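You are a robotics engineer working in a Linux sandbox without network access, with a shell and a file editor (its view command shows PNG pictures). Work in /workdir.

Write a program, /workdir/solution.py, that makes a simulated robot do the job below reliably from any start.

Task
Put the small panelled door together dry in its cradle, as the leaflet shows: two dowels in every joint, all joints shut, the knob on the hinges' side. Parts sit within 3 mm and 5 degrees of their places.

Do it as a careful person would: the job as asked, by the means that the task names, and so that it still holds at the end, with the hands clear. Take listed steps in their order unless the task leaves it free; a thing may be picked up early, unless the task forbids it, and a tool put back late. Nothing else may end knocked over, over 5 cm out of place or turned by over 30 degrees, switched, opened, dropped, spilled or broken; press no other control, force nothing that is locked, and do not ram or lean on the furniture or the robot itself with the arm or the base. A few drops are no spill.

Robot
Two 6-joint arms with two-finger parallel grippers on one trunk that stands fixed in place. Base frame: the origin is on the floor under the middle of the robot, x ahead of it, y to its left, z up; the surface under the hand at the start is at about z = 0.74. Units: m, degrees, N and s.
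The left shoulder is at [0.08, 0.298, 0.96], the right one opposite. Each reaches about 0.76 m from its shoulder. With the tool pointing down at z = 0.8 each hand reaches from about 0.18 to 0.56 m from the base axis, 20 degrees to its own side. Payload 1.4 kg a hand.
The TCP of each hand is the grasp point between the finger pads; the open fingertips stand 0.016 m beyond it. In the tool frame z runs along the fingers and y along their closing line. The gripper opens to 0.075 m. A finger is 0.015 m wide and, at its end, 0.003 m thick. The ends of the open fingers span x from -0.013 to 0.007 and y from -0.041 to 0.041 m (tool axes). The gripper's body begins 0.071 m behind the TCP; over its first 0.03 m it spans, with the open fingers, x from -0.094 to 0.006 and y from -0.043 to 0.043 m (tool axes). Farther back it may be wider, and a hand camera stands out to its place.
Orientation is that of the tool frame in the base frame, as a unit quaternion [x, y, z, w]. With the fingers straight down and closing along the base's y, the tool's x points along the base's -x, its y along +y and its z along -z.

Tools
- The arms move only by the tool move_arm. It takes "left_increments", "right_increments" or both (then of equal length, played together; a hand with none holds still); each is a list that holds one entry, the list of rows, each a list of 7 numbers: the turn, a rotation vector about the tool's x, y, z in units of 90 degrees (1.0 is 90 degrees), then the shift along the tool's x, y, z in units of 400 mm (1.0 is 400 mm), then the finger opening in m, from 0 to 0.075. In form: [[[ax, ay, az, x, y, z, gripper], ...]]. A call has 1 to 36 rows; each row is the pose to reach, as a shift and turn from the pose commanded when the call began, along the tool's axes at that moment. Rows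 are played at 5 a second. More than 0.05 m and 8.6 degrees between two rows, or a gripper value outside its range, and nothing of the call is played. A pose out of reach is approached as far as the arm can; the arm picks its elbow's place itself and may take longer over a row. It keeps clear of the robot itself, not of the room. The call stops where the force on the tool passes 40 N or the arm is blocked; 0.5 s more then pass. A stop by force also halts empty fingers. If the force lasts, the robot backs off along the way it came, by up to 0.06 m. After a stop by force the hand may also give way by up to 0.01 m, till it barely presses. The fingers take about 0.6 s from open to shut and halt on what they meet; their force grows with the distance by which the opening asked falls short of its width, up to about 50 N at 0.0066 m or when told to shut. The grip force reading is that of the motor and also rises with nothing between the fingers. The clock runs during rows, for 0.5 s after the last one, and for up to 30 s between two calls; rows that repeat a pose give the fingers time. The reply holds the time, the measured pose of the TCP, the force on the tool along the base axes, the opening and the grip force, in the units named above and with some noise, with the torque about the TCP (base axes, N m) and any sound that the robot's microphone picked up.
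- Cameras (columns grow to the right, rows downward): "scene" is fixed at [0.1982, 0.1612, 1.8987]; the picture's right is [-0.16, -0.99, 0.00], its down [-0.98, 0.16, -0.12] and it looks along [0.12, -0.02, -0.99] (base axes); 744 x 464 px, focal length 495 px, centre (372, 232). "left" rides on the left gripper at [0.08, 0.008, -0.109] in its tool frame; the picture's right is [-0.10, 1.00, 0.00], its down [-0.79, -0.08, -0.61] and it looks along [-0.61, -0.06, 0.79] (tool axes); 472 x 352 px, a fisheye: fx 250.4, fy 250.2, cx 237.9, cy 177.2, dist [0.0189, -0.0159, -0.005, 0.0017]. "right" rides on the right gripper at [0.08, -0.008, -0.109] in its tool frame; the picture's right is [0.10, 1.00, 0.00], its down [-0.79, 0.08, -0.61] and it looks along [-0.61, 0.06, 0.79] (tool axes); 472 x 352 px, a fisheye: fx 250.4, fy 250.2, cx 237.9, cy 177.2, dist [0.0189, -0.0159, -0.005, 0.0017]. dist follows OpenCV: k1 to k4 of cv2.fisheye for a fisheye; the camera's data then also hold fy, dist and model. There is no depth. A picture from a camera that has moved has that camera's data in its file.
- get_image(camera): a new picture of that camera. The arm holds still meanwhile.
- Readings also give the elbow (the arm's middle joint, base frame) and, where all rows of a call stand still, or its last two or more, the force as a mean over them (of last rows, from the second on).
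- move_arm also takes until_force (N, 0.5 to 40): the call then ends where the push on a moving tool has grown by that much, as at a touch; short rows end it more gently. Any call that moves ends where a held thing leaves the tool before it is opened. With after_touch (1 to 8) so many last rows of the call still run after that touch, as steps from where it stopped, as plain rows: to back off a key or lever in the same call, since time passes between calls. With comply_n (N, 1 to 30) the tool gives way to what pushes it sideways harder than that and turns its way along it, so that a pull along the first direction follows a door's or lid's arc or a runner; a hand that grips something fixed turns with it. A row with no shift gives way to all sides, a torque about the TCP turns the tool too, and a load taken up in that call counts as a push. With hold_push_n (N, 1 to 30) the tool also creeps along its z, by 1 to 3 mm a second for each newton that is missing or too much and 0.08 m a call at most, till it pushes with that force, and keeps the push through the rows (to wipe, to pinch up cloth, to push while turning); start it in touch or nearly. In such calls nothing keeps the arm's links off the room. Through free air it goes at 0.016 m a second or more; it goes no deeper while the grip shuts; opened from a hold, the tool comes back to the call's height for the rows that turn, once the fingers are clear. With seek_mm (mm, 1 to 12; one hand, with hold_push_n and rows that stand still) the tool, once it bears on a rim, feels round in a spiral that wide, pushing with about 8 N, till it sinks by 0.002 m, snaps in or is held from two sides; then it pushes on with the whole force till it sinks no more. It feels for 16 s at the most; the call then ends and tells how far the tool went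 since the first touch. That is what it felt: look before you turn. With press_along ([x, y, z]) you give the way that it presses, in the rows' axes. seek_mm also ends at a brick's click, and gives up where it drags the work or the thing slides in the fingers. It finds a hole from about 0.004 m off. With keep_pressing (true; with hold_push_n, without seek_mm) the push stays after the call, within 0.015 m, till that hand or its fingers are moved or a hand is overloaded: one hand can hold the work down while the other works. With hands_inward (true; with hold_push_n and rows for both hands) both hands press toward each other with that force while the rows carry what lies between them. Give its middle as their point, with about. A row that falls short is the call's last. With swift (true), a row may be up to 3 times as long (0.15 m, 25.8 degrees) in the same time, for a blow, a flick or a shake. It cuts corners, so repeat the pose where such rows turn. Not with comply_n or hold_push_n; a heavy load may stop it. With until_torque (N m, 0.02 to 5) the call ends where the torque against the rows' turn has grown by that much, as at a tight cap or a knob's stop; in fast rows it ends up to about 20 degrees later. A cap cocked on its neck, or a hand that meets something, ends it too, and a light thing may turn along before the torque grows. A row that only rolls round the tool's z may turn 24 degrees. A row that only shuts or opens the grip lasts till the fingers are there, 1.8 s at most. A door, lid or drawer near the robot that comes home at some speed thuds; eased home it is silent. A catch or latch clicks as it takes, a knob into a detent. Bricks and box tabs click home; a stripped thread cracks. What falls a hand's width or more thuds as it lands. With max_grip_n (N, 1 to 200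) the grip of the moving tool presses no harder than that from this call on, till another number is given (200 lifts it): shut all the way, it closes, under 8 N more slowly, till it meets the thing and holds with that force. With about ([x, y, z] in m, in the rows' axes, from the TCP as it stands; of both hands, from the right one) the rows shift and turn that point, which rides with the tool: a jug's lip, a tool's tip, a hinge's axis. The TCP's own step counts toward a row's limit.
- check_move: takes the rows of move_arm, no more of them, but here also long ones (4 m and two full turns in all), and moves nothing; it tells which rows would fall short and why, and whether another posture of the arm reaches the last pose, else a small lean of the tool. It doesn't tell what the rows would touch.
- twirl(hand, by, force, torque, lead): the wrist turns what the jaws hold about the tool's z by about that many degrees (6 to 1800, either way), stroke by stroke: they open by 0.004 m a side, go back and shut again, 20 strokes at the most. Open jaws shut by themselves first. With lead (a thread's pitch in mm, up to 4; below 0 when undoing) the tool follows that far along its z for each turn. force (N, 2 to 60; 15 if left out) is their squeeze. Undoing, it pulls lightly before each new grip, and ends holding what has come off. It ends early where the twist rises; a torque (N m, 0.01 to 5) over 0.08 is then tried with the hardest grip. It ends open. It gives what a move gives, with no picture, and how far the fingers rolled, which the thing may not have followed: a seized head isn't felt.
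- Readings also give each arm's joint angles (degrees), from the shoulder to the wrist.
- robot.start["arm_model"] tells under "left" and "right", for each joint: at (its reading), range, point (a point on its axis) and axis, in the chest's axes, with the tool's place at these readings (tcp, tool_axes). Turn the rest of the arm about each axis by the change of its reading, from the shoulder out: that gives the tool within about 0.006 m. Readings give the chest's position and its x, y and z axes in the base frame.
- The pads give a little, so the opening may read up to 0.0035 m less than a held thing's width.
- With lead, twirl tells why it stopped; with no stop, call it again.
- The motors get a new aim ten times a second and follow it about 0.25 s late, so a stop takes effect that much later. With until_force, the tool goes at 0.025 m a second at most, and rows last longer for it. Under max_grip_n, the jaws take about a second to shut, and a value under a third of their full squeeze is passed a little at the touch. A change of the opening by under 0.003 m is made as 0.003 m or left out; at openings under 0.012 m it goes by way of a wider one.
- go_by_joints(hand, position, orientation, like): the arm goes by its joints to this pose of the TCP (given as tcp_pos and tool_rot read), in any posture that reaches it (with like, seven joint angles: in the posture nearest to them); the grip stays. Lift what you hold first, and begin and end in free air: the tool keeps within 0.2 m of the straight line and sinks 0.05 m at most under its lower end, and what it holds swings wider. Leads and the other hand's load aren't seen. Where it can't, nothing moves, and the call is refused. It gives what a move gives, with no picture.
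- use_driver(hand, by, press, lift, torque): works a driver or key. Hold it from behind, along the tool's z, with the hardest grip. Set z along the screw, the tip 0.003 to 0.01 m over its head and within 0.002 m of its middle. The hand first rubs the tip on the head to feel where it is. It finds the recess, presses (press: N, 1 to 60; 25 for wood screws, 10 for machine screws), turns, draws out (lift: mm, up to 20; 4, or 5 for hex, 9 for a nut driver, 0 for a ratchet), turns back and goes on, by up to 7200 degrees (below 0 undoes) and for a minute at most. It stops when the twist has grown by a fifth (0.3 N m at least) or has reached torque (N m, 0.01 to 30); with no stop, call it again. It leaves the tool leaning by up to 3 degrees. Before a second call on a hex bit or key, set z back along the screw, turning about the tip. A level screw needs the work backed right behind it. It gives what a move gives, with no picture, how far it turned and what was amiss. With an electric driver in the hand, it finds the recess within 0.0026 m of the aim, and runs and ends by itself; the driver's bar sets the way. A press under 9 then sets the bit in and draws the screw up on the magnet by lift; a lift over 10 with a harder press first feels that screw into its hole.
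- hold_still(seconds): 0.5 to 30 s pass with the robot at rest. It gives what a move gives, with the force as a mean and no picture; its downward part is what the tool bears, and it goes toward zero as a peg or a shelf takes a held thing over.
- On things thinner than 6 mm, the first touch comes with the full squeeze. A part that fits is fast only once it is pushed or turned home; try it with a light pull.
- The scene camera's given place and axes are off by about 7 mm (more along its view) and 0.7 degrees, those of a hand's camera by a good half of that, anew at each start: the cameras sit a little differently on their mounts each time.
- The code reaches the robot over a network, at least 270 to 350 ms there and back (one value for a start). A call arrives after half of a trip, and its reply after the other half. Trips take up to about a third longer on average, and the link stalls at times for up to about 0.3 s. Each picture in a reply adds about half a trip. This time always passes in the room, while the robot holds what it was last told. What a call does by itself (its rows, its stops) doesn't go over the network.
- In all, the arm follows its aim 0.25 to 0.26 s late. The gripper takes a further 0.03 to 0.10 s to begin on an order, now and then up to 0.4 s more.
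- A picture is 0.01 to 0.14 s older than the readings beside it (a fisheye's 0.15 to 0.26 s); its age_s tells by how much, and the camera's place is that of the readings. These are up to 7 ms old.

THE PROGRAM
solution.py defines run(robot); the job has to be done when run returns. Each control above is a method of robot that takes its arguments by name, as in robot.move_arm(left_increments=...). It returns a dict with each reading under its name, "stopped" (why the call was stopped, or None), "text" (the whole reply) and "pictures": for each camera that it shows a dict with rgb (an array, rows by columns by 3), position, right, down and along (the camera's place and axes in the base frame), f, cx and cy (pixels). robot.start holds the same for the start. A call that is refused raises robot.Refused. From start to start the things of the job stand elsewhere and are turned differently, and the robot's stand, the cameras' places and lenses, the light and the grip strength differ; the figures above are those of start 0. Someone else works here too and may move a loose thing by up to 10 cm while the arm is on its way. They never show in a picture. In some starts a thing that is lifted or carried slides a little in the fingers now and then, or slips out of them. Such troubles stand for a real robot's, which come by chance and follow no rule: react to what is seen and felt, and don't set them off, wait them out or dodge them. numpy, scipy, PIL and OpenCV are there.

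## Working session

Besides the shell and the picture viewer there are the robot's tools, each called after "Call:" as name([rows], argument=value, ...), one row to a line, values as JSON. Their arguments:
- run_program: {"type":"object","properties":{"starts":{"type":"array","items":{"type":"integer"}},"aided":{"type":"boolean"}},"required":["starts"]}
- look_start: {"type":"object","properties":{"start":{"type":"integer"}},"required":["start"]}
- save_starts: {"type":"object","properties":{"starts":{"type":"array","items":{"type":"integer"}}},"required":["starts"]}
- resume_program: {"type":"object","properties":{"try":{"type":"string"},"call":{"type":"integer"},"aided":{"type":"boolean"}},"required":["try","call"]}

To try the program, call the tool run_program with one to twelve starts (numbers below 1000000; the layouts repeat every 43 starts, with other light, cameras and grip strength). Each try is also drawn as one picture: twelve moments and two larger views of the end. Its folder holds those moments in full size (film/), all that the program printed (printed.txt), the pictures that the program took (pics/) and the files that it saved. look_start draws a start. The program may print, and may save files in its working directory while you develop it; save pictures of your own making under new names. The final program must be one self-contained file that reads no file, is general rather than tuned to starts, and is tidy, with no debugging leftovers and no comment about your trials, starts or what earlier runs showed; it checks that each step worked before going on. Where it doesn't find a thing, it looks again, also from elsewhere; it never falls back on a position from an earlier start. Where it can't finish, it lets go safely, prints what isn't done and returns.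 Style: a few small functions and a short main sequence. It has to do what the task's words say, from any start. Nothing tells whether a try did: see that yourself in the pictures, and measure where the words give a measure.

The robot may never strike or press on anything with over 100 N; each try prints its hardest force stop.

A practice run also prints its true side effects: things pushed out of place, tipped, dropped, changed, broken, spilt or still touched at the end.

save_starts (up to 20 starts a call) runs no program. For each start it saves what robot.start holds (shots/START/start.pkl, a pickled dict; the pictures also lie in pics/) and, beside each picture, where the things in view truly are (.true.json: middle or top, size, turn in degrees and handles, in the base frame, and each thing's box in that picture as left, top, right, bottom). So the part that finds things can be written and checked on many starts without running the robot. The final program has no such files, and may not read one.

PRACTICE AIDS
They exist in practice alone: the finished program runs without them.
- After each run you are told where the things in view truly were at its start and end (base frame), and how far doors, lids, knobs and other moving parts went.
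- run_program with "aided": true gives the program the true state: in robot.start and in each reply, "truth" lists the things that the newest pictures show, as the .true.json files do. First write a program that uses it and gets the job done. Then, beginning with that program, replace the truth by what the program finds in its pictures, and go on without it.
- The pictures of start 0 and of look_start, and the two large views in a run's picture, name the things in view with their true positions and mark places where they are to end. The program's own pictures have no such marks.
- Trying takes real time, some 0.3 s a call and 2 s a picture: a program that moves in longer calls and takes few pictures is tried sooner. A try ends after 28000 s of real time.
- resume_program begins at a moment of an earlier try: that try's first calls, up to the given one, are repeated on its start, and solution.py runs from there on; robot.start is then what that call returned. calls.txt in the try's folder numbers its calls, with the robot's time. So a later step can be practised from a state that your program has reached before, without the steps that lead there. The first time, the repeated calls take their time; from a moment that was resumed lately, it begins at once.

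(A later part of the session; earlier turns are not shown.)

Call:
run_program(starts=[0,2,3,16,18,21,23,31,32,42,26,12])

```text
start 0: the program ran to its end; ended at 106 s after 51 calls; force stops 0; side effects: none; picture: runs/019_start0/film.png
truly, at the start (base frame, m): knob stile middle [0.335, -0.048, 0.762], turned -89.0 degrees; end rail middle [0.374, 0.313, 0.795], turned -98.0 degrees; twin-grooved rail middle [0.335, 0.171, 0.795], turned 97.0 degrees; end rail middle [0.413, 0.66, 0.795], turned -166.0 degrees; plywood door panel middle [0.315, 0.563, 0.806], turned -69.0 degrees; plywood door panel middle [0.357, 0.45, 0.806], turned -69.0 degrees; fluted dowel middle [0.255, 0.01, 0.76], turned 90.0 degrees; fluted dowel middle [0.267, 0.124, 0.76], turned 43.0 degrees; fluted dowel middle [0.36, 0.123, 0.76], turned -177.0 degrees; fluted dowel middle [0.588, -0.182, 0.76], turned 179.0 degrees; fluted dowel middle [0.458, -0.045, 0.76], turned 120.0 degrees; fluted dowel middle [0.395, 0.084, 0.76], turned -167.0 degrees; fluted dowel middle [0.375, 0.195, 0.76], turned -150.0 degrees; fluted dowel middle [0.265, 0.047, 0.76], turned 160.0 degrees; fluted dowel middle [0.42, 0.004, 0.76], turned 122.0 degrees; fluted dowel middle [0.32, -0.271, 0.76], turned -129.0 degrees
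truly, at the end (base frame, m): knob stile middle [0.335, -0.048, 0.762], turned -89.0 degrees; end rail middle [0.374, 0.313, 0.795], turned -98.0 degrees; twin-grooved rail middle [0.335, 0.171, 0.795], turned 97.0 degrees; end rail middle [0.413, 0.66, 0.795], turned -166.0 degrees; plywood door panel middle [0.315, 0.563, 0.806], turned -69.0 degrees; plywood door panel middle [0.357, 0.45, 0.806], turned -69.0 degrees; fluted dowel middle [0.588, -0.182, 0.76], turned 179.0 degrees; fluted dowel middle [0.458, -0.045, 0.76], turned 120.0 degrees; fluted dowel middle [0.42, 0.004, 0.76], turned 122.0 degrees; fluted dowel middle [0.32, -0.271, 0.76], turned -129.0 degrees; fluted dowel middle [0.594, 0.194, 0.76], turned -54.0 degrees; fluted dowel middle [0.388, -0.226, 0.76], turned -106.0 degrees; slotted block middle [0.336, 0.506, 0.754], turned -69.0 degrees; wide top board middle [0.317, -0.677, 0.764], turned -90.0 degrees; narrow top board middle [0.317, -0.781, 0.764], turned -90.0 degrees; long board rest middle [0.317, -0.775, 0.75], turned -90.0 degrees

start 2: the program ran to its end; ended at 103 s after 51 calls; force stops 0; side effects: none; picture: runs/019_start2/film.png
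truly, at the start (base frame, m): knob stile middle [0.216, -0.142, 0.762], turned -93.0 degrees; end rail middle [0.256, 0.207, 0.795], turned -155.0 degrees; twin-grooved rail middle [0.283, 0.057, 0.795], turned 121.0 degrees; end rail middle [0.519, 0.136, 0.795], turned 163.0 degrees; plywood door panel middle [0.302, 0.429, 0.806], turned -108.0 degrees; plywood door panel middle [0.266, 0.314, 0.806], turned -108.0 degrees; fluted dowel middle [0.478, 0.178, 0.76], turned 18.0 degrees; fluted dowel middle [0.327, -0.021, 0.76], turned -51.0 degrees; fluted dowel middle [0.339, -0.188, 0.76], turned 43.0 degrees; fluted dowel middle [0.276, -0.263, 0.76], turned 142.0 degrees; fluted dowel middle [0.417, -0.478, 0.76], turned 8.0 degrees; fluted dowel middle [0.521, -0.23, 0.76], turned -11.0 degrees; fluted dowel middle [0.542, -0.266, 0.76], turned 31.0 degrees; fluted dowel middle [0.474, -0.11, 0.76], turned -75.0 degrees; fluted dowel middle [0.366, -0.327, 0.76], turned 165.0 degrees; fluted dowel middle [0.568, -0.188, 0.76], turned -107.0 degrees
truly, at the end (base frame, m): knob stile middle [0.216, -0.142, 0.762], turned -93.0 degrees; end rail middle [0.256, 0.207, 0.795], turned -155.0 degrees; twin-grooved rail middle [0.283, 0.057, 0.795], turned 121.0 degrees; end rail middle [0.519, 0.136, 0.795], turned 163.0 degrees; plywood door panel middle [0.302, 0.429, 0.806], turned -108.0 degrees; plywood door panel middle [0.266, 0.314, 0.806], turned -108.0 degrees; fluted dowel middle [0.478, 0.178, 0.76], turned 18.0 degrees; fluted dowel middle [0.327, -0.021, 0.76], turned -51.0 degrees; fluted dowel middle [0.339, -0.188, 0.76], turned 43.0 degrees; fluted dowel middle [0.276, -0.263, 0.76], turned 142.0 degrees; fluted dowel middle [0.417,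 -0.478, 0.76], turned 8.0 degrees; fluted dowel middle [0.521, -0.23, 0.76], turned -11.0 degrees; fluted dowel middle [0.542, -0.266, 0.76], turned 31.0 degrees; fluted dowel middle [0.474, -0.11, 0.76], turned -75.0 degrees; fluted dowel middle [0.366, -0.327, 0.76], turned 165.0 degrees; fluted dowel middle [0.568, -0.188, 0.76], turned -107.0 degrees

start 3: the program ran to its end; ended at 99 s after 49 calls; force stops 0; side effects: none; picture: runs/019_start3/film.png
truly, at the start (base frame, m): knob stile middle [0.464, -0.348, 0.762], turned 90.0 degrees; end rail middle [0.387, 0.203, 0.795], turned -126.0 degrees; twin-grooved rail middle [0.734, 0.209, 0.795], turned 97.0 degrees; end rail middle [0.342, 0.426, 0.795], turned -70.0 degrees; plywood door panel middle [0.509, 0.44, 0.806], turned -115.0 degrees; plywood door panel middle [0.458, 0.331, 0.806], turned -115.0 degrees; fluted dowel middle [0.468, 0.114, 0.76], turned 88.0 degrees; fluted dowel middle [0.387, 0.054, 0.76], turned -69.0 degrees; fluted dowel middle [0.666, -0.416, 0.76], turned -170.0 degrees; fluted dowel middle [0.441, -0.115, 0.76], turned 161.0 degrees; fluted dowel middle [0.684, 0.019, 0.76], turned 98.0 degrees; fluted dowel middle [0.347, -0.044, 0.76], turned 126.0 degrees; fluted dowel middle [0.483, -0.153, 0.76], turned 109.0 degrees; fluted dowel middle [0.631, -0.426, 0.76], turned -46.0 degrees; fluted dowel middle [0.543, -0.346, 0.769], turned 34.0 degrees; fluted dowel middle [0.39, -0.004, 0.76], turned 4.0 degrees
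truly, at the end (base frame, m): knob stile middle [0.464, -0.348, 0.762], turned 90.0 degrees; end rail middle [0.387, 0.203, 0.795], turned -126.0 degrees; twin-grooved rail middle [0.734, 0.209, 0.795], turned 97.0 degrees; end rail middle [0.342, 0.426, 0.795], turned -70.0 degrees; plywood door panel middle [0.509, 0.44, 0.806], turned -115.0 degrees; plywood door panel middle [0.458, 0.331, 0.806], turned -115.0 degrees; fluted dowel middle [0.666, -0.416, 0.76], turned -170.0 degrees; fluted dowel middle [0.441, -0.115, 0.76], turned 161.0 degrees; fluted dowel middle [0.347, -0.044, 0.76], turned 126.0 degrees; fluted dowel middle [0.483, -0.153, 0.76], turned 109.0 degrees; fluted dowel middle [0.631, -0.426, 0.76], turned -46.0 degrees; fluted dowel middle [0.543, -0.346, 0.769], turned 34.0 degrees; fluted dowel middle [0.646, -0.299, 0.76], turned 162.0 degrees; slotted block middle [0.484, 0.385, 0.754], turned -115.0 degrees

start 16: the program ran to its end; ended at 102 s after 51 calls; force stops 0; side effects: none; picture: runs/019_start16/film.png
truly, at the start (base frame, m): knob stile middle [0.328, 0.001, 0.762], turned -89.0 degrees; end rail middle [0.525, 0.418, 0.795], turned -176.0 degrees; twin-grooved rail middle [0.411, 0.207, 0.795], turned 102.0 degrees; end rail middle [0.507, 0.556, 0.795], turned -135.0 degrees; plywood door panel middle [0.406, 0.496, 0.806], turned -112.0 degrees; plywood door panel middle [0.362, 0.384, 0.806], turned -112.0 degrees; fluted dowel middle [0.601, -0.129, 0.76], turned -83.0 degrees; fluted dowel middle [0.375, 0.059, 0.76], turned 141.0 degrees; fluted dowel middle [0.403, -0.106, 0.76], turned -159.0 degrees; fluted dowel middle [0.439, 0.146, 0.748], turned -87.0 degrees; fluted dowel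 middle [0.6, -0.295, 0.76], turned -23.0 degrees; fluted dowel middle [0.619, -0.237, 0.76], turned 46.0 degrees; fluted dowel middle [0.321, -0.197, 0.76], turned 74.0 degrees; fluted dowel middle [0.587, -0.244, 0.76], turned 97.0 degrees; fluted dowel middle [0.568, 0.078, 0.76], turned 167.0 degrees; fluted dowel middle [0.548, 0.124, 0.76], turned 143.0 degrees
truly, at the end (base frame, m): knob stile middle [0.328, 0.001, 0.762], turned -89.0 degrees; end rail middle [0.525, 0.418, 0.795], turned -176.0 degrees; twin-grooved rail middle [0.411, 0.207, 0.795], turned 102.0 degrees; end rail middle [0.507, 0.556, 0.795], turned -135.0 degrees; plywood door panel middle [0.406, 0.496, 0.806], turned -112.0 degrees; plywood door panel middle [0.362, 0.384, 0.806], turned -112.0 degrees; fluted dowel middle [0.601, -0.129, 0.76], turned -83.0 degrees; fluted dowel middle [0.375, 0.059, 0.76], turned 141.0 degrees; fluted dowel middle [0.403, -0.106, 0.76], turned -159.0 degrees; fluted dowel middle [0.439, 0.146, 0.748], turned -87.0 degrees; fluted dowel middle [0.6, -0.295, 0.76], turned -23.0 degrees; fluted dowel middle [0.619, -0.237, 0.76], turned 46.0 degrees; fluted dowel middle [0.321, -0.197, 0.76], turned 74.0 degrees; fluted dowel middle [0.587, -0.244, 0.76], turned 97.0 degrees; fluted dowel middle [0.568, 0.078, 0.76], turned 167.0 degrees; fluted dowel middle [0.548, 0.124, 0.76], turned 143.0 degrees

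start 18: the program ran to its end; ended at 101 s after 49 calls; force stops 0; side effects: none; picture: runs/019_start18/film.png
truly, at the start (base frame, m): knob stile middle [0.28, -0.121, 0.762], turned -87.0 degrees; end rail middle [0.334, 0.194, 0.795], turned -150.0 degrees; twin-grooved rail middle [0.548, 0.543, 0.795], turned -101.0 degrees; end rail middle [0.341, 0.523, 0.795], turned 24.0 degrees; plywood door panel middle [0.375, 0.42, 0.806], turned -90.0 degrees; plywood door panel middle [0.375, 0.3, 0.806], turned -90.0 degrees; fluted dowel middle [0.434, -0.235, 0.76], turned -132.0 degrees; fluted dowel middle [0.409, -0.009, 0.76], turned -56.0 degrees; fluted dowel middle [0.441, -0.281, 0.76], turned 37.0 degrees; fluted dowel middle [0.681, 0.027, 0.76], turned -115.0 degrees; fluted dowel middle [0.555, -0.009, 0.745], turned 89.0 degrees; fluted dowel middle [0.388, -0.331, 0.76], turned -21.0 degrees; fluted dowel middle [0.557, -0.343, 0.76], turned 26.0 degrees; fluted dowel middle [0.343, -0.048, 0.76], turned -133.0 degrees; fluted dowel middle [0.335, 0.091, 0.76], turned -171.0 degrees; fluted dowel middle [0.59, -0.434, 0.76], turned 108.0 degrees
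truly, at the end (base frame, m): knob stile middle [0.28, -0.121, 0.762], turned -87.0 degrees; end rail middle [0.334, 0.194, 0.795], turned -150.0 degrees; twin-grooved rail middle [0.548, 0.543, 0.795], turned -101.0 degrees; end rail middle [0.341, 0.523, 0.795], turned 24.0 degrees; plywood door panel middle [0.375, 0.42, 0.806], turned -90.0 degrees; plywood door panel middle [0.375, 0.3, 0.806], turned -90.0 degrees; fluted dowel middle [0.434, -0.235, 0.76], turned -132.0 degrees; fluted dowel middle [0.441, -0.281, 0.76], turned 37.0 degrees; fluted dowel middle [0.681, 0.027, 0.76], turned -115.0 degrees; fluted dowel middle [0.555, -0.009, 0.745], turned 89.0 degrees; fluted dowel middle [0.388, -0.331, 0.76], turned -21.0 degrees; fluted dowel middle [0.557, -0.343, 0.76], turned 26.0 degrees; fluted dowel middle [0.343, -0.048, 0.76], turned -133.0 degrees; fluted dowel middle [0.59, -0.434, 0.76], turned 108.0 degrees; fluted dowel middle [0.481, -0.375, 0.76], turned 47.0 degrees; fluted dowel middle [0.574, -0.076, 0.76], turned 92.0 degrees

start 21: the program ran to its end; ended at 101 s after 51 calls; force stops 0; side effects: none; picture: runs/019_start21/film.png
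truly, at the start (base frame, m): knob stile middle [0.191, -0.199, 0.762], turned -91.0 degrees; end rail middle [0.478, 0.373, 0.795], turned -21.0 degrees; twin-grooved rail middle [0.306, 0.082, 0.795], turned 74.0 degrees; end rail middle [0.494, 0.189, 0.795], turned -31.0 degrees; plywood door panel middle [0.28, 0.426, 0.806], turned -74.0 degrees; plywood door panel middle [0.312, 0.31, 0.806], turned -74.0 degrees; fluted dowel middle [0.532, -0.055, 0.76], turned -41.0 degrees; fluted dowel middle [0.46, -0.046, 0.76], turned -28.0 degrees; fluted dowel middle [0.487, -0.243, 0.76], turned -32.0 degrees; fluted dowel middle [0.249, -0.196, 0.76], turned -160.0 degrees; fluted dowel middle [0.481, -0.098, 0.76], turned -62.0 degrees; fluted dowel middle [0.249, 0.023, 0.76], turned 1.0 degrees; fluted dowel middle [0.549, -0.114, 0.76], turned -137.0 degrees; fluted dowel middle [0.236, 0.141, 0.76], turned -117.0 degrees; fluted dowel middle [0.519, -0.355, 0.76], turned 20.0 degrees; fluted dowel middle [0.486, -0.193, 0.745], turned -72.0 degrees
truly, at the end (base frame, m): knob stile middle [0.191, -0.199, 0.762], turned -91.0 degrees; end rail middle [0.478, 0.373, 0.795], turned -21.0 degrees; twin-grooved rail middle [0.306, 0.082, 0.795], turned 74.0 degrees; end rail middle [0.494, 0.189, 0.795], turned -31.0 degrees; plywood door panel middle [0.28, 0.426, 0.806], turned -74.0 degrees; plywood door panel middle [0.312, 0.31, 0.806], turned -74.0 degrees; fluted dowel middle [0.532, -0.055, 0.76], turned -41.0 degrees; fluted dowel middle [0.46, -0.046, 0.76], turned -28.0 degrees; fluted dowel middle [0.487, -0.243, 0.76], turned -32.0 degrees; fluted dowel middle [0.249, -0.196, 0.76], turned -160.0 degrees; fluted dowel middle [0.481, -0.098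, 0.76], turned -62.0 degrees; fluted dowel middle [0.249, 0.023, 0.76], turned 1.0 degrees; fluted dowel middle [0.549, -0.114, 0.76], turned -137.0 degrees; fluted dowel middle [0.519, -0.355, 0.76], turned 20.0 degrees; fluted dowel middle [0.486, -0.193, 0.745], turned -72.0 degrees; fluted dowel middle [0.493, 0.034, 0.76], turned -93.0 degrees

start 23: the program ran to its end; ended at 101 s after 51 calls; force stops 0; side effects: none; picture: runs/019_start23/film.png
truly, at the start (base frame, m): knob stile middle [0.319, -0.141, 0.762], turned -102.0 degrees; end rail middle [0.425, 0.164, 0.795], turned -51.0 degrees; twin-grooved rail middle [0.485, 0.392, 0.795], turned 2.0 degrees; end rail middle [0.526, 0.503, 0.795], turned -170.0 degrees; plywood door panel middle [0.31, 0.426, 0.806], turned -91.0 degrees; plywood door panel middle [0.308, 0.306, 0.806], turned -91.0 degrees; fluted dowel middle [0.581, 0.074, 0.76], turned -164.0 degrees; fluted dowel middle [0.644, 0.163, 0.76], turned 117.0 degrees; fluted dowel middle [0.63, 0.024, 0.76], turned 177.0 degrees; fluted dowel middle [0.676, 0.115, 0.76], turned -61.0 degrees; fluted dowel middle [0.513, -0.079, 0.755], turned 119.0 degrees; fluted dowel middle [0.459, -0.001, 0.766], turned -113.0 degrees; fluted dowel middle [0.421, 0.045, 0.76], turned 53.0 degrees; fluted dowel middle [0.571, 0.189, 0.76], turned -145.0 degrees; fluted dowel middle [0.415, -0.323, 0.76], turned -47.0 degrees; fluted dowel middle [0.423, -0.044, 0.76], turned 76.0 degrees
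truly, at the end (base frame, m): knob stile middle [0.319, -0.141, 0.762], turned -102.0 degrees; end rail middle [0.425, 0.164, 0.795], turned -51.0 degrees; twin-grooved rail middle [0.485, 0.392, 0.795], turned 2.0 degrees; end rail middle [0.526, 0.503, 0.795], turned -170.0 degrees; plywood door panel middle [0.31, 0.426, 0.806], turned -91.0 degrees; plywood door panel middle [0.308, 0.306, 0.806], turned -91.0 degrees; fluted dowel middle [0.581, 0.074, 0.76], turned -164.0 degrees; fluted dowel middle [0.644, 0.163, 0.76], turned 117.0 degrees; fluted dowel middle [0.63, 0.024, 0.76], turned 177.0 degrees; fluted dowel middle [0.676, 0.115, 0.76], turned -61.0 degrees; fluted dowel middle [0.513, -0.079, 0.755], turned 119.0 degrees; fluted dowel middle [0.459, -0.001, 0.766], turned -113.0 degrees; fluted dowel middle [0.421, 0.045, 0.76], turned 53.0 degrees; fluted dowel middle [0.571, 0.189, 0.76], turned -145.0 degrees; fluted dowel middle [0.415, -0.323, 0.76], turned -47.0 degrees; fluted dowel middle [0.423, -0.044, 0.76], turned 76.0 degrees

start 31: the program ran to its end; ended at 107 s after 51 calls; force stops 0; side effects: none; picture: runs/019_start31/film.png
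truly, at the start (base frame, m): knob stile middle [0.254, -0.106, 0.762], turned -84.0 degrees; end rail middle [0.224, 0.329, 0.795], turned -78.0 degrees; twin-grooved rail middle [0.295, 0.179, 0.795], turned -106.0 degrees; end rail middle [0.532, 0.465, 0.795], turned -79.0 degrees; plywood door panel middle [0.354, 0.415, 0.806], turned -104.0 degrees; plywood door panel middle [0.325, 0.299, 0.806], turned -104.0 degrees; fluted dowel middle [0.385, 0.2, 0.745], turned 97.0 degrees; fluted dowel middle [0.342, 0.071, 0.76], turned 127.0 degrees; fluted dowel middle [0.347, 0.033, 0.76], turned 73.0 degrees; fluted dowel middle [0.359, -0.031, 0.76], turned 115.0 degrees; fluted dowel middle [0.248, -0.289, 0.76], turned 104.0 degrees; fluted dowel middle [0.363, -0.131, 0.76], turned -155.0 degrees; fluted dowel middle [0.461, -0.349, 0.76], turned 174.0 degrees; fluted dowel middle [0.407, 0.001, 0.766], turned -37.0 degrees; fluted dowel middle [0.573, 0.0, 0.76], turned -48.0 degrees; fluted dowel middle [0.328, -0.042, 0.76], turned -11.0 degrees
truly, at the end (base frame, m): knob stile middle [0.254, -0.106, 0.762], turned -84.0 degrees; end rail middle [0.224, 0.329, 0.795], turned -78.0 degrees; twin-grooved rail middle [0.295, 0.179, 0.795], turned -106.0 degrees; end rail middle [0.532, 0.465, 0.795], turned -79.0 degrees; plywood door panel middle [0.354, 0.415, 0.806], turned -104.0 degrees; plywood door panel middle [0.325, 0.299, 0.806], turned -104.0 degrees; fluted dowel middle [0.385, 0.2, 0.745], turned 97.0 degrees; fluted dowel middle [0.342, 0.071, 0.76], turned 127.0 degrees; fluted dowel middle [0.347, 0.033, 0.76], turned 73.0 degrees; fluted dowel middle [0.359, -0.031, 0.76], turned 115.0 degrees; fluted dowel middle [0.248, -0.289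, 0.76], turned 104.0 degrees; fluted dowel middle [0.363, -0.131, 0.76], turned -155.0 degrees; fluted dowel middle [0.461, -0.349, 0.76], turned 174.0 degrees; fluted dowel middle [0.407, 0.001, 0.766], turned -37.0 degrees; fluted dowel middle [0.573, 0.0, 0.76], turned -48.0 degrees; fluted dowel middle [0.328, -0.042, 0.76], turned -11.0 degrees

start 32: the program ran to its end; ended at 100 s after 49 calls; force stops 0; side effects: none; picture: runs/019_start32/film.png
truly, at the start (base frame, m): knob stile middle [0.386, -0.221, 0.762], turned -93.0 degrees; end rail middle [0.382, 0.356, 0.795], turned -42.0 degrees; twin-grooved rail middle [0.664, 0.016, 0.795], turned -53.0 degrees; end rail middle [0.603, 0.371, 0.795], turned -161.0 degrees; plywood door panel middle [0.37, 0.209, 0.806], turned -102.0 degrees; plywood door panel middle [0.345, 0.092, 0.806], turned -102.0 degrees; fluted dowel middle [0.467, -0.454, 0.76], turned -56.0 degrees; fluted dowel middle [0.482, -0.202, 0.745], turned -89.0 degrees; fluted dowel middle [0.473, -0.037, 0.76], turned 152.0 degrees; fluted dowel middle [0.502, -0.349, 0.76], turned 66.0 degrees; fluted dowel middle [0.648, -0.585, 0.76], turned -171.0 degrees; fluted dowel middle [0.493, -0.312, 0.76], turned -46.0 degrees; fluted dowel middle [0.312, -0.069, 0.76], turned -135.0 degrees; fluted dowel middle [0.355, -0.523, 0.76], turned 148.0 degrees; fluted dowel middle [0.67, -0.492, 0.76], turned 120.0 degrees; fluted dowel middle [0.416, -0.453, 0.76], turned 70.0 degrees
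truly, at the end (base frame, m): knob stile middle [0.386, -0.221, 0.762], turned -93.0 degrees; end rail middle [0.382, 0.356, 0.795], turned -42.0 degrees; twin-grooved rail middle [0.664, 0.016, 0.795], turned -53.0 degrees; end rail middle [0.603, 0.371, 0.795], turned -161.0 degrees; plywood door panel middle [0.37, 0.209, 0.806], turned -102.0 degrees; plywood door panel middle [0.345, 0.092, 0.806], turned -102.0 degrees; fluted dowel middle [0.467, -0.454, 0.76], turned -56.0 degrees; fluted dowel middle [0.482, -0.202, 0.745], turned -89.0 degrees; fluted dowel middle [0.502, -0.349, 0.76], turned 66.0 degrees; fluted dowel middle [0.648, -0.585, 0.76], turned -171.0 degrees; fluted dowel middle [0.493, -0.312, 0.76], turned -46.0 degrees; fluted dowel middle [0.355, -0.523, 0.76], turned 148.0 degrees; fluted dowel middle [0.67, -0.492, 0.76], turned 120.0 degrees; fluted dowel middle [0.416, -0.453, 0.76], turned 70.0 degrees; fluted dowel middle [0.651, -0.232, 0.76], turned 41.0 degrees; fluted dowel middle [0.63, -0.269, 0.76], turned 147.0 degrees

start 42: the program ran to its end; ended at 102 s after 51 calls; force stops 0; side effects: none; picture: runs/019_start42/film.png
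truly, at the start (base frame, m): knob stile middle [0.24, -0.093, 0.762], turned -87.0 degrees; end rail middle [0.225, 0.366, 0.795], turned -15.0 degrees; twin-grooved rail middle [0.585, 0.216, 0.795], turned -126.0 degrees; end rail middle [0.5, 0.41, 0.795], turned 77.0 degrees; plywood door panel middle [0.268, 0.273, 0.806], turned -89.0 degrees; plywood door panel middle [0.271, 0.153, 0.806], turned -89.0 degrees; fluted dowel middle [0.427, -0.055, 0.766], turned 117.0 degrees; fluted dowel middle [0.323, -0.007, 0.76], turned 28.0 degrees; fluted dowel middle [0.431, -0.428, 0.76], turned -129.0 degrees; fluted dowel middle [0.514, -0.013, 0.745], turned -83.0 degrees; fluted dowel middle [0.321, -0.05, 0.76], turned 4.0 degrees; fluted dowel middle [0.539, -0.127, 0.76], turned 142.0 degrees; fluted dowel middle [0.304, -0.158, 0.76], turned -85.0 degrees; fluted dowel middle [0.262, -0.378, 0.76], turned -176.0 degrees; fluted dowel middle [0.461, -0.016, 0.745], turned -86.0 degrees; fluted dowel middle [0.522, -0.23, 0.76], turned 139.0 degrees
truly, at the end (base frame, m): knob stile middle [0.24, -0.093, 0.762], turned -87.0 degrees; end rail middle [0.225, 0.366, 0.795], turned -15.0 degrees; twin-grooved rail middle [0.585, 0.216, 0.795], turned -126.0 degrees; end rail middle [0.5, 0.41, 0.795], turned 77.0 degrees; plywood door panel middle [0.268, 0.273, 0.806], turned -89.0 degrees; plywood door panel middle [0.271, 0.153, 0.806], turned -89.0 degrees; fluted dowel middle [0.427, -0.055, 0.766], turned 117.0 degrees; fluted dowel middle [0.323, -0.007, 0.76], turned 28.0 degrees; fluted dowel middle [0.431, -0.428, 0.76], turned -129.0 degrees; fluted dowel middle [0.514, -0.013, 0.745], turned -83.0 degrees; fluted dowel middle [0.321, -0.05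, 0.76], turned 4.0 degrees; fluted dowel middle [0.539, -0.127, 0.76], turned 142.0 degrees; fluted dowel middle [0.304, -0.158, 0.76], turned -85.0 degrees; fluted dowel middle [0.262, -0.378, 0.76], turned -176.0 degrees; fluted dowel middle [0.461, -0.016, 0.745], turned -86.0 degrees; fluted dowel middle [0.522, -0.23, 0.76], turned 139.0 degrees

start 26: the program ran to its end; ended at 102 s after 49 calls; force stops 0; side effects: none; picture: runs/019_start26/film.png
truly, at the start (base frame, m): knob stile middle [0.384, -0.121, 0.762], turned -87.0 degrees; end rail middle [0.428, 0.216, 0.795], turned 139.0 degrees; twin-grooved rail middle [0.37, 0.144, 0.795], turned 0.0 degrees; end rail middle [0.39, 0.349, 0.795], turned -163.0 degrees; plywood door panel middle [0.493, 0.535, 0.806], turned -99.0 degrees; plywood door panel middle [0.474, 0.417, 0.806], turned -99.0 degrees; fluted dowel middle [0.455, -0.35, 0.76], turned 120.0 degrees; fluted dowel middle [0.469, 0.024, 0.76], turned 48.0 degrees; fluted dowel middle [0.474, -0.195, 0.76], turned 139.0 degrees; fluted dowel middle [0.499, -0.014, 0.76], turned 113.0 degrees; fluted dowel middle [0.584, 0.057, 0.766], turned 147.0 degrees; fluted dowel middle [0.626, -0.02, 0.76], turned 104.0 degrees; fluted dowel middle [0.669, -0.024, 0.76], turned 95.0 degrees; fluted dowel middle [0.511, 0.046, 0.766], turned 170.0 degrees; fluted dowel middle [0.314, -0.15, 0.76], turned 111.0 degrees; fluted dowel middle [0.699, -0.19, 0.76], turned 70.0 degrees
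truly, at the end (base frame, m): knob stile middle [0.384, -0.121, 0.762], turned -87.0 degrees; end rail middle [0.428, 0.216, 0.795], turned 139.0 degrees; twin-grooved rail middle [0.37, 0.144, 0.795], turned 0.0 degrees; end rail middle [0.39, 0.349, 0.795], turned -163.0 degrees; plywood door panel middle [0.493, 0.535, 0.806], turned -99.0 degrees; plywood door panel middle [0.474, 0.417, 0.806], turned -99.0 degrees; fluted dowel middle [0.455, -0.35, 0.76], turned 120.0 degrees; fluted dowel middle [0.469, 0.024, 0.76], turned 48.0 degrees; fluted dowel middle [0.474, -0.195, 0.76], turned 139.0 degrees; fluted dowel middle [0.499, -0.014, 0.76], turned 113.0 degrees; fluted dowel middle [0.584, 0.057, 0.766], turned 147.0 degrees; fluted dowel middle [0.626, -0.02, 0.76], turned 104.0 degrees; fluted dowel middle [0.669, -0.024, 0.76], turned 95.0 degrees; fluted dowel middle [0.511, 0.046, 0.766], turned 170.0 degrees; fluted dowel middle [0.314, -0.15, 0.76], turned 111.0 degrees; fluted dowel middle [0.699, -0.19, 0.76], turned 70.0 degrees

start 12: the program ran to its end; ended at 101 s after 51 calls; force stops 0; side effects: none; picture: runs/019_start12/film.png
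truly, at the start (base frame, m): knob stile middle [0.365, 0.096, 0.762], turned 92.0 degrees; end rail middle [0.427, 0.482, 0.795], turned -124.0 degrees; twin-grooved rail middle [0.461, 0.654, 0.795], turned 180.0 degrees; end rail middle [0.621, 0.572, 0.795], turned 179.0 degrees; plywood door panel middle [0.332, 0.452, 0.806], turned -120.0 degrees; plywood door panel middle [0.272, 0.348, 0.806], turned -120.0 degrees; fluted dowel middle [0.554, -0.011, 0.76], turned -11.0 degrees; fluted dowel middle [0.604, -0.152, 0.76], turned 119.0 degrees; fluted dowel middle [0.594, -0.034, 0.76], turned -23.0 degrees; fluted dowel middle [0.303, -0.311, 0.76], turned 51.0 degrees; fluted dowel middle [0.575, 0.108, 0.76], turned -32.0 degrees; fluted dowel middle [0.534, -0.151, 0.76], turned -70.0 degrees; fluted dowel middle [0.479, 0.211, 0.766], turned 101.0 degrees; fluted dowel middle [0.291, -0.121, 0.76], turned 4.0 degrees; fluted dowel middle [0.327, -0.265, 0.76], turned -167.0 degrees; fluted dowel middle [0.337, -0.182, 0.76], turned -66.0 degrees
truly, at the end (base frame, m): knob stile middle [0.365, 0.096, 0.762], turned 92.0 degrees; end rail middle [0.427, 0.482, 0.795], turned -124.0 degrees; twin-grooved rail middle [0.461, 0.654, 0.795], turned 180.0 degrees; end rail middle [0.621, 0.572, 0.795], turned 179.0 degrees; plywood door panel middle [0.332, 0.452, 0.806], turned -120.0 degrees; plywood door panel middle [0.272, 0.348, 0.806], turned -120.0 degrees; fluted dowel middle [0.554, -0.011, 0.76], turned -11.0 degrees; fluted dowel middle [0.604, -0.152, 0.76], turned 119.0 degrees; fluted dowel middle [0.594, -0.034, 0.76], turned -23.0 degrees; fluted dowel middle [0.303, -0.311, 0.76], turned 51.0 degrees; fluted dowel middle [0.575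, 0.108, 0.76], turned -32.0 degrees; fluted dowel middle [0.534, -0.151, 0.76], turned -70.0 degrees; fluted dowel middle [0.479, 0.211, 0.766], turned 101.0 degrees; fluted dowel middle [0.291, -0.121, 0.76], turned 4.0 degrees; fluted dowel middle [0.327, -0.265, 0.76], turned -167.0 degrees; fluted dowel middle [0.337, -0.182, 0.76], turned -66.0 degrees
```

```bash
cd /workdir
for d in runs/019_*; do echo $d $(grep bench $d/log.txt | awk '{printf "%s/%s ", $3, $4}') $(grep -c 'no look' $d/log.txt); done; grep -A1 '^left \[\|^right \[' runs/019_start{0,3,32}/log.txt | cut -d: -f2- | sed 's/  */ /g' | cut -c1-220
```

```text
runs/019_start0 0.93/459 0.89/445 0.87/351 0.97/171 0.93/498 0.85/561 0.89/747 0.86/101 0.96/395 0.95/294 0.82/141 0.92/60 0.95/308 0.94/394 0.90/369 0.93/107 0.89/232 0.86/707 0.96/569 0.93/280 0.93/368 0.87/250 0.96/224 0
runs/019_start12 0.90/458 0.89/432 0.87/383 0.91/345 0.88/432 0.82/556 0.80/747 0.94/154 0.90/505 0.90/291 0.77/134 0.94/51 0.90/413 0.97/323 0.93/380 0.92/350 0.87/246 0.88/708 0.94/617 0.92/402 0.93/365 0.89/264 0.92/228 0
runs/019_start16 0.46/497 0.86/438 0.89/369 0.52/129 0.92/499 0.84/559 0.90/755 0.93/104 0.85/390 0.95/285 0.77/135 0.92/50 0.24/414 0.93/321 0.87/342 0.93/95 0.87/232 0.87/687 0.94/554 0.91/219 0.94/346 0.86/245 0.96/218 0
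runs/019_start18 0.89/448 0.90/425 0.86/363 0.92/36 0.92/489 0.84/544 0.69/739 0.88/50 0.94/275 0.74/125 0.96/48 0.18/421 0.80/369 0.74/353 0.12/199 0.23/258 0.66/708 0.66/611 0.94/310 0.45/362 0.31/260 0.18/227 1
runs/019_start2 0.89/550 0.90/427 0.83/370 0.80/309 0.92/458 0.87/569 0.85/755 0.99/149 0.88/504 0.95/287 0.82/138 0.94/51 0.84/478 0.91/463 0.85/369 0.81/473 0.85/241 0.84/705 0.87/619 0.84/452 0.91/367 0.86/259 0.87/227 0
runs/019_start21 0.66/515 0.90/413 0.82/344 0.86/238 0.92/419 0.83/542 0.83/735 0.99/97 0.75/473 0.86/267 0.79/114 0.96/46 0.90/606 0.93/409 0.89/445 0.80/443 0.88/267 0.86/697 0.96/607 0.87/370 0.93/357 0.86/257 0.91/226 0
runs/019_start23 0.85/419 0.85/421 0.80/361 0.83/214 0.87/449 0.82/556 0.84/756 0.86/138 0.90/428 0.97/286 0.81/140 0.96/51 0.92/337 0.95/324 0.89/366 0.91/212 0.89/239 0.84/692 0.94/602 0.95/330 0.93/349 0.86/254 0.95/221 0
runs/019_start26 0.93/415 0.85/438 0.87/375 0.83/73 0.90/466 0.88/540 0.90/742 0.98/45 0.92/330 0.96/274 0.77/115 0.89/47 0.91/357 0.91/464 0.87/377 0.99/143 0.88/241 0.88/698 0.93/607 0.92/360 0.89/258 0.91/225 1
runs/019_start3 0.91/367 0.90/518 0.89/376 0.78/93 0.91/489 0.91/536 0.89/747 0.93/30 0.93/293 0.77/143 0.88/51 0.88/370 0.93/389 0.90/358 0.94/147 0.85/241 0.85/707 0.90/641 0.91/333 0.88/375 0.88/255 0.91/226 1
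runs/019_start31 0.83/443 0.88/415 0.87/366 0.93/349 0.90/456 0.86/557 0.88/738 0.94/184 0.94/466 0.95/281 0.79/138 0.92/50 0.90/421 0.95/341 0.92/374 0.92/190 0.89/243 0.89/703 0.92/617 0.96/305 0.91/362 0.93/260 0.90/227 0
runs/019_start32 0.40/365 0.86/550 0.81/354 0.94/33 0.90/479 0.88/530 0.83/736 0.96/25 0.93/290 0.74/136 0.94/49 0.84/397 0.93/294 0.92/386 0.98/104 0.87/225 0.89/688 0.94/615 0.90/311 0.94/361 0.87/243 0.94/220 1
runs/019_start42 0.87/416 0.87/444 0.81/386 0.86/405 0.89/462 0.85/568 0.84/750 0.95/209 0.84/474 0.84/299 0.66/140 0.86/51 0.87/582 0.90/407 0.89/368 0.89/455 0.89/236 0.85/706 0.95/621 0.84/437 0.95/376 0.87/254 0.91/225 0
left [16.29 -5.83 -2.22 -0.38 -1.12 -0.68 -0. 0.73 -0.29 1.13 2.52 -1.21 0.05 0.01 0.03 0.65 0.84 0.35 -0.11 -0.01 0.01 -0.01 -0.03 -0. -0.33 1.03 -8.8 0.16 0.26 0.01]
runs/019_start0/log.txt-right bench 0.95 308 [-4.35 11.31 5.64 -0.86 -1.5 0.57]
--
right [13.37 -2.4 1.25 -0.21 -0.6 -0.06 -0. 0.43 0.05 -0.49 -0.37 -1.12 0.05 0. 0.06 0.62 0.67 0.35 -0.13 0. -0.02 -0.01 -0.04 -0. 2.85 1.02 -2.4 -0.03 0.06 0.35]
--
left [-19.74 1.78 -0.34 0.06 -0.38 0.31 0. 0.89 -1.66 -3.48 -1.38 0.99 0.05 -0. 0.04 0.37 0.68 0.35 -0.13 -0. -0.01 0.02 -0.02 -0.02 -0.34 -2.07 -3.08 0.04
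runs/019_start3/log.txt- 0.29 -0.27]
--
right [ 7.19 -1.69 -0.77 -0.09 -0.49 0.57 0. 0.24 0.02 1.26 -1.72 0.05 0.05 0.02 0.03 0.68 0.66 0.35 -0.13 -0.02 0.01 -0. -0.03 -0.01 3.64 -1.5 -4.72 -0.33 -0.1 0.53]
--
left [-11.2 -3.08 4.15 0.17 -0.64 -0.66 -0. 0.29 0.28 -4.69 -0.24 0.11 0.05 0.04 0.03 0.32 0.48 0.35 -0.08 -0.01 0. 0. -0.03 -0.02 -1.14 -0.92 3.6 0.16
runs/019_start32/log.txt- 0.16 0.07]
--
right [-9.22 -3.76 -0.11 0.15 -0.8 -0.11 -0. 0.26 -0.22 -1.86 -1.67 -0.28 0.05 0.03 0.05 0.69 0.65 0.35 -0.12 -0.02 0.01 -0. -0.02 -0.01 2.42 4.36 4.48 0.19 0.19 0.26]
```

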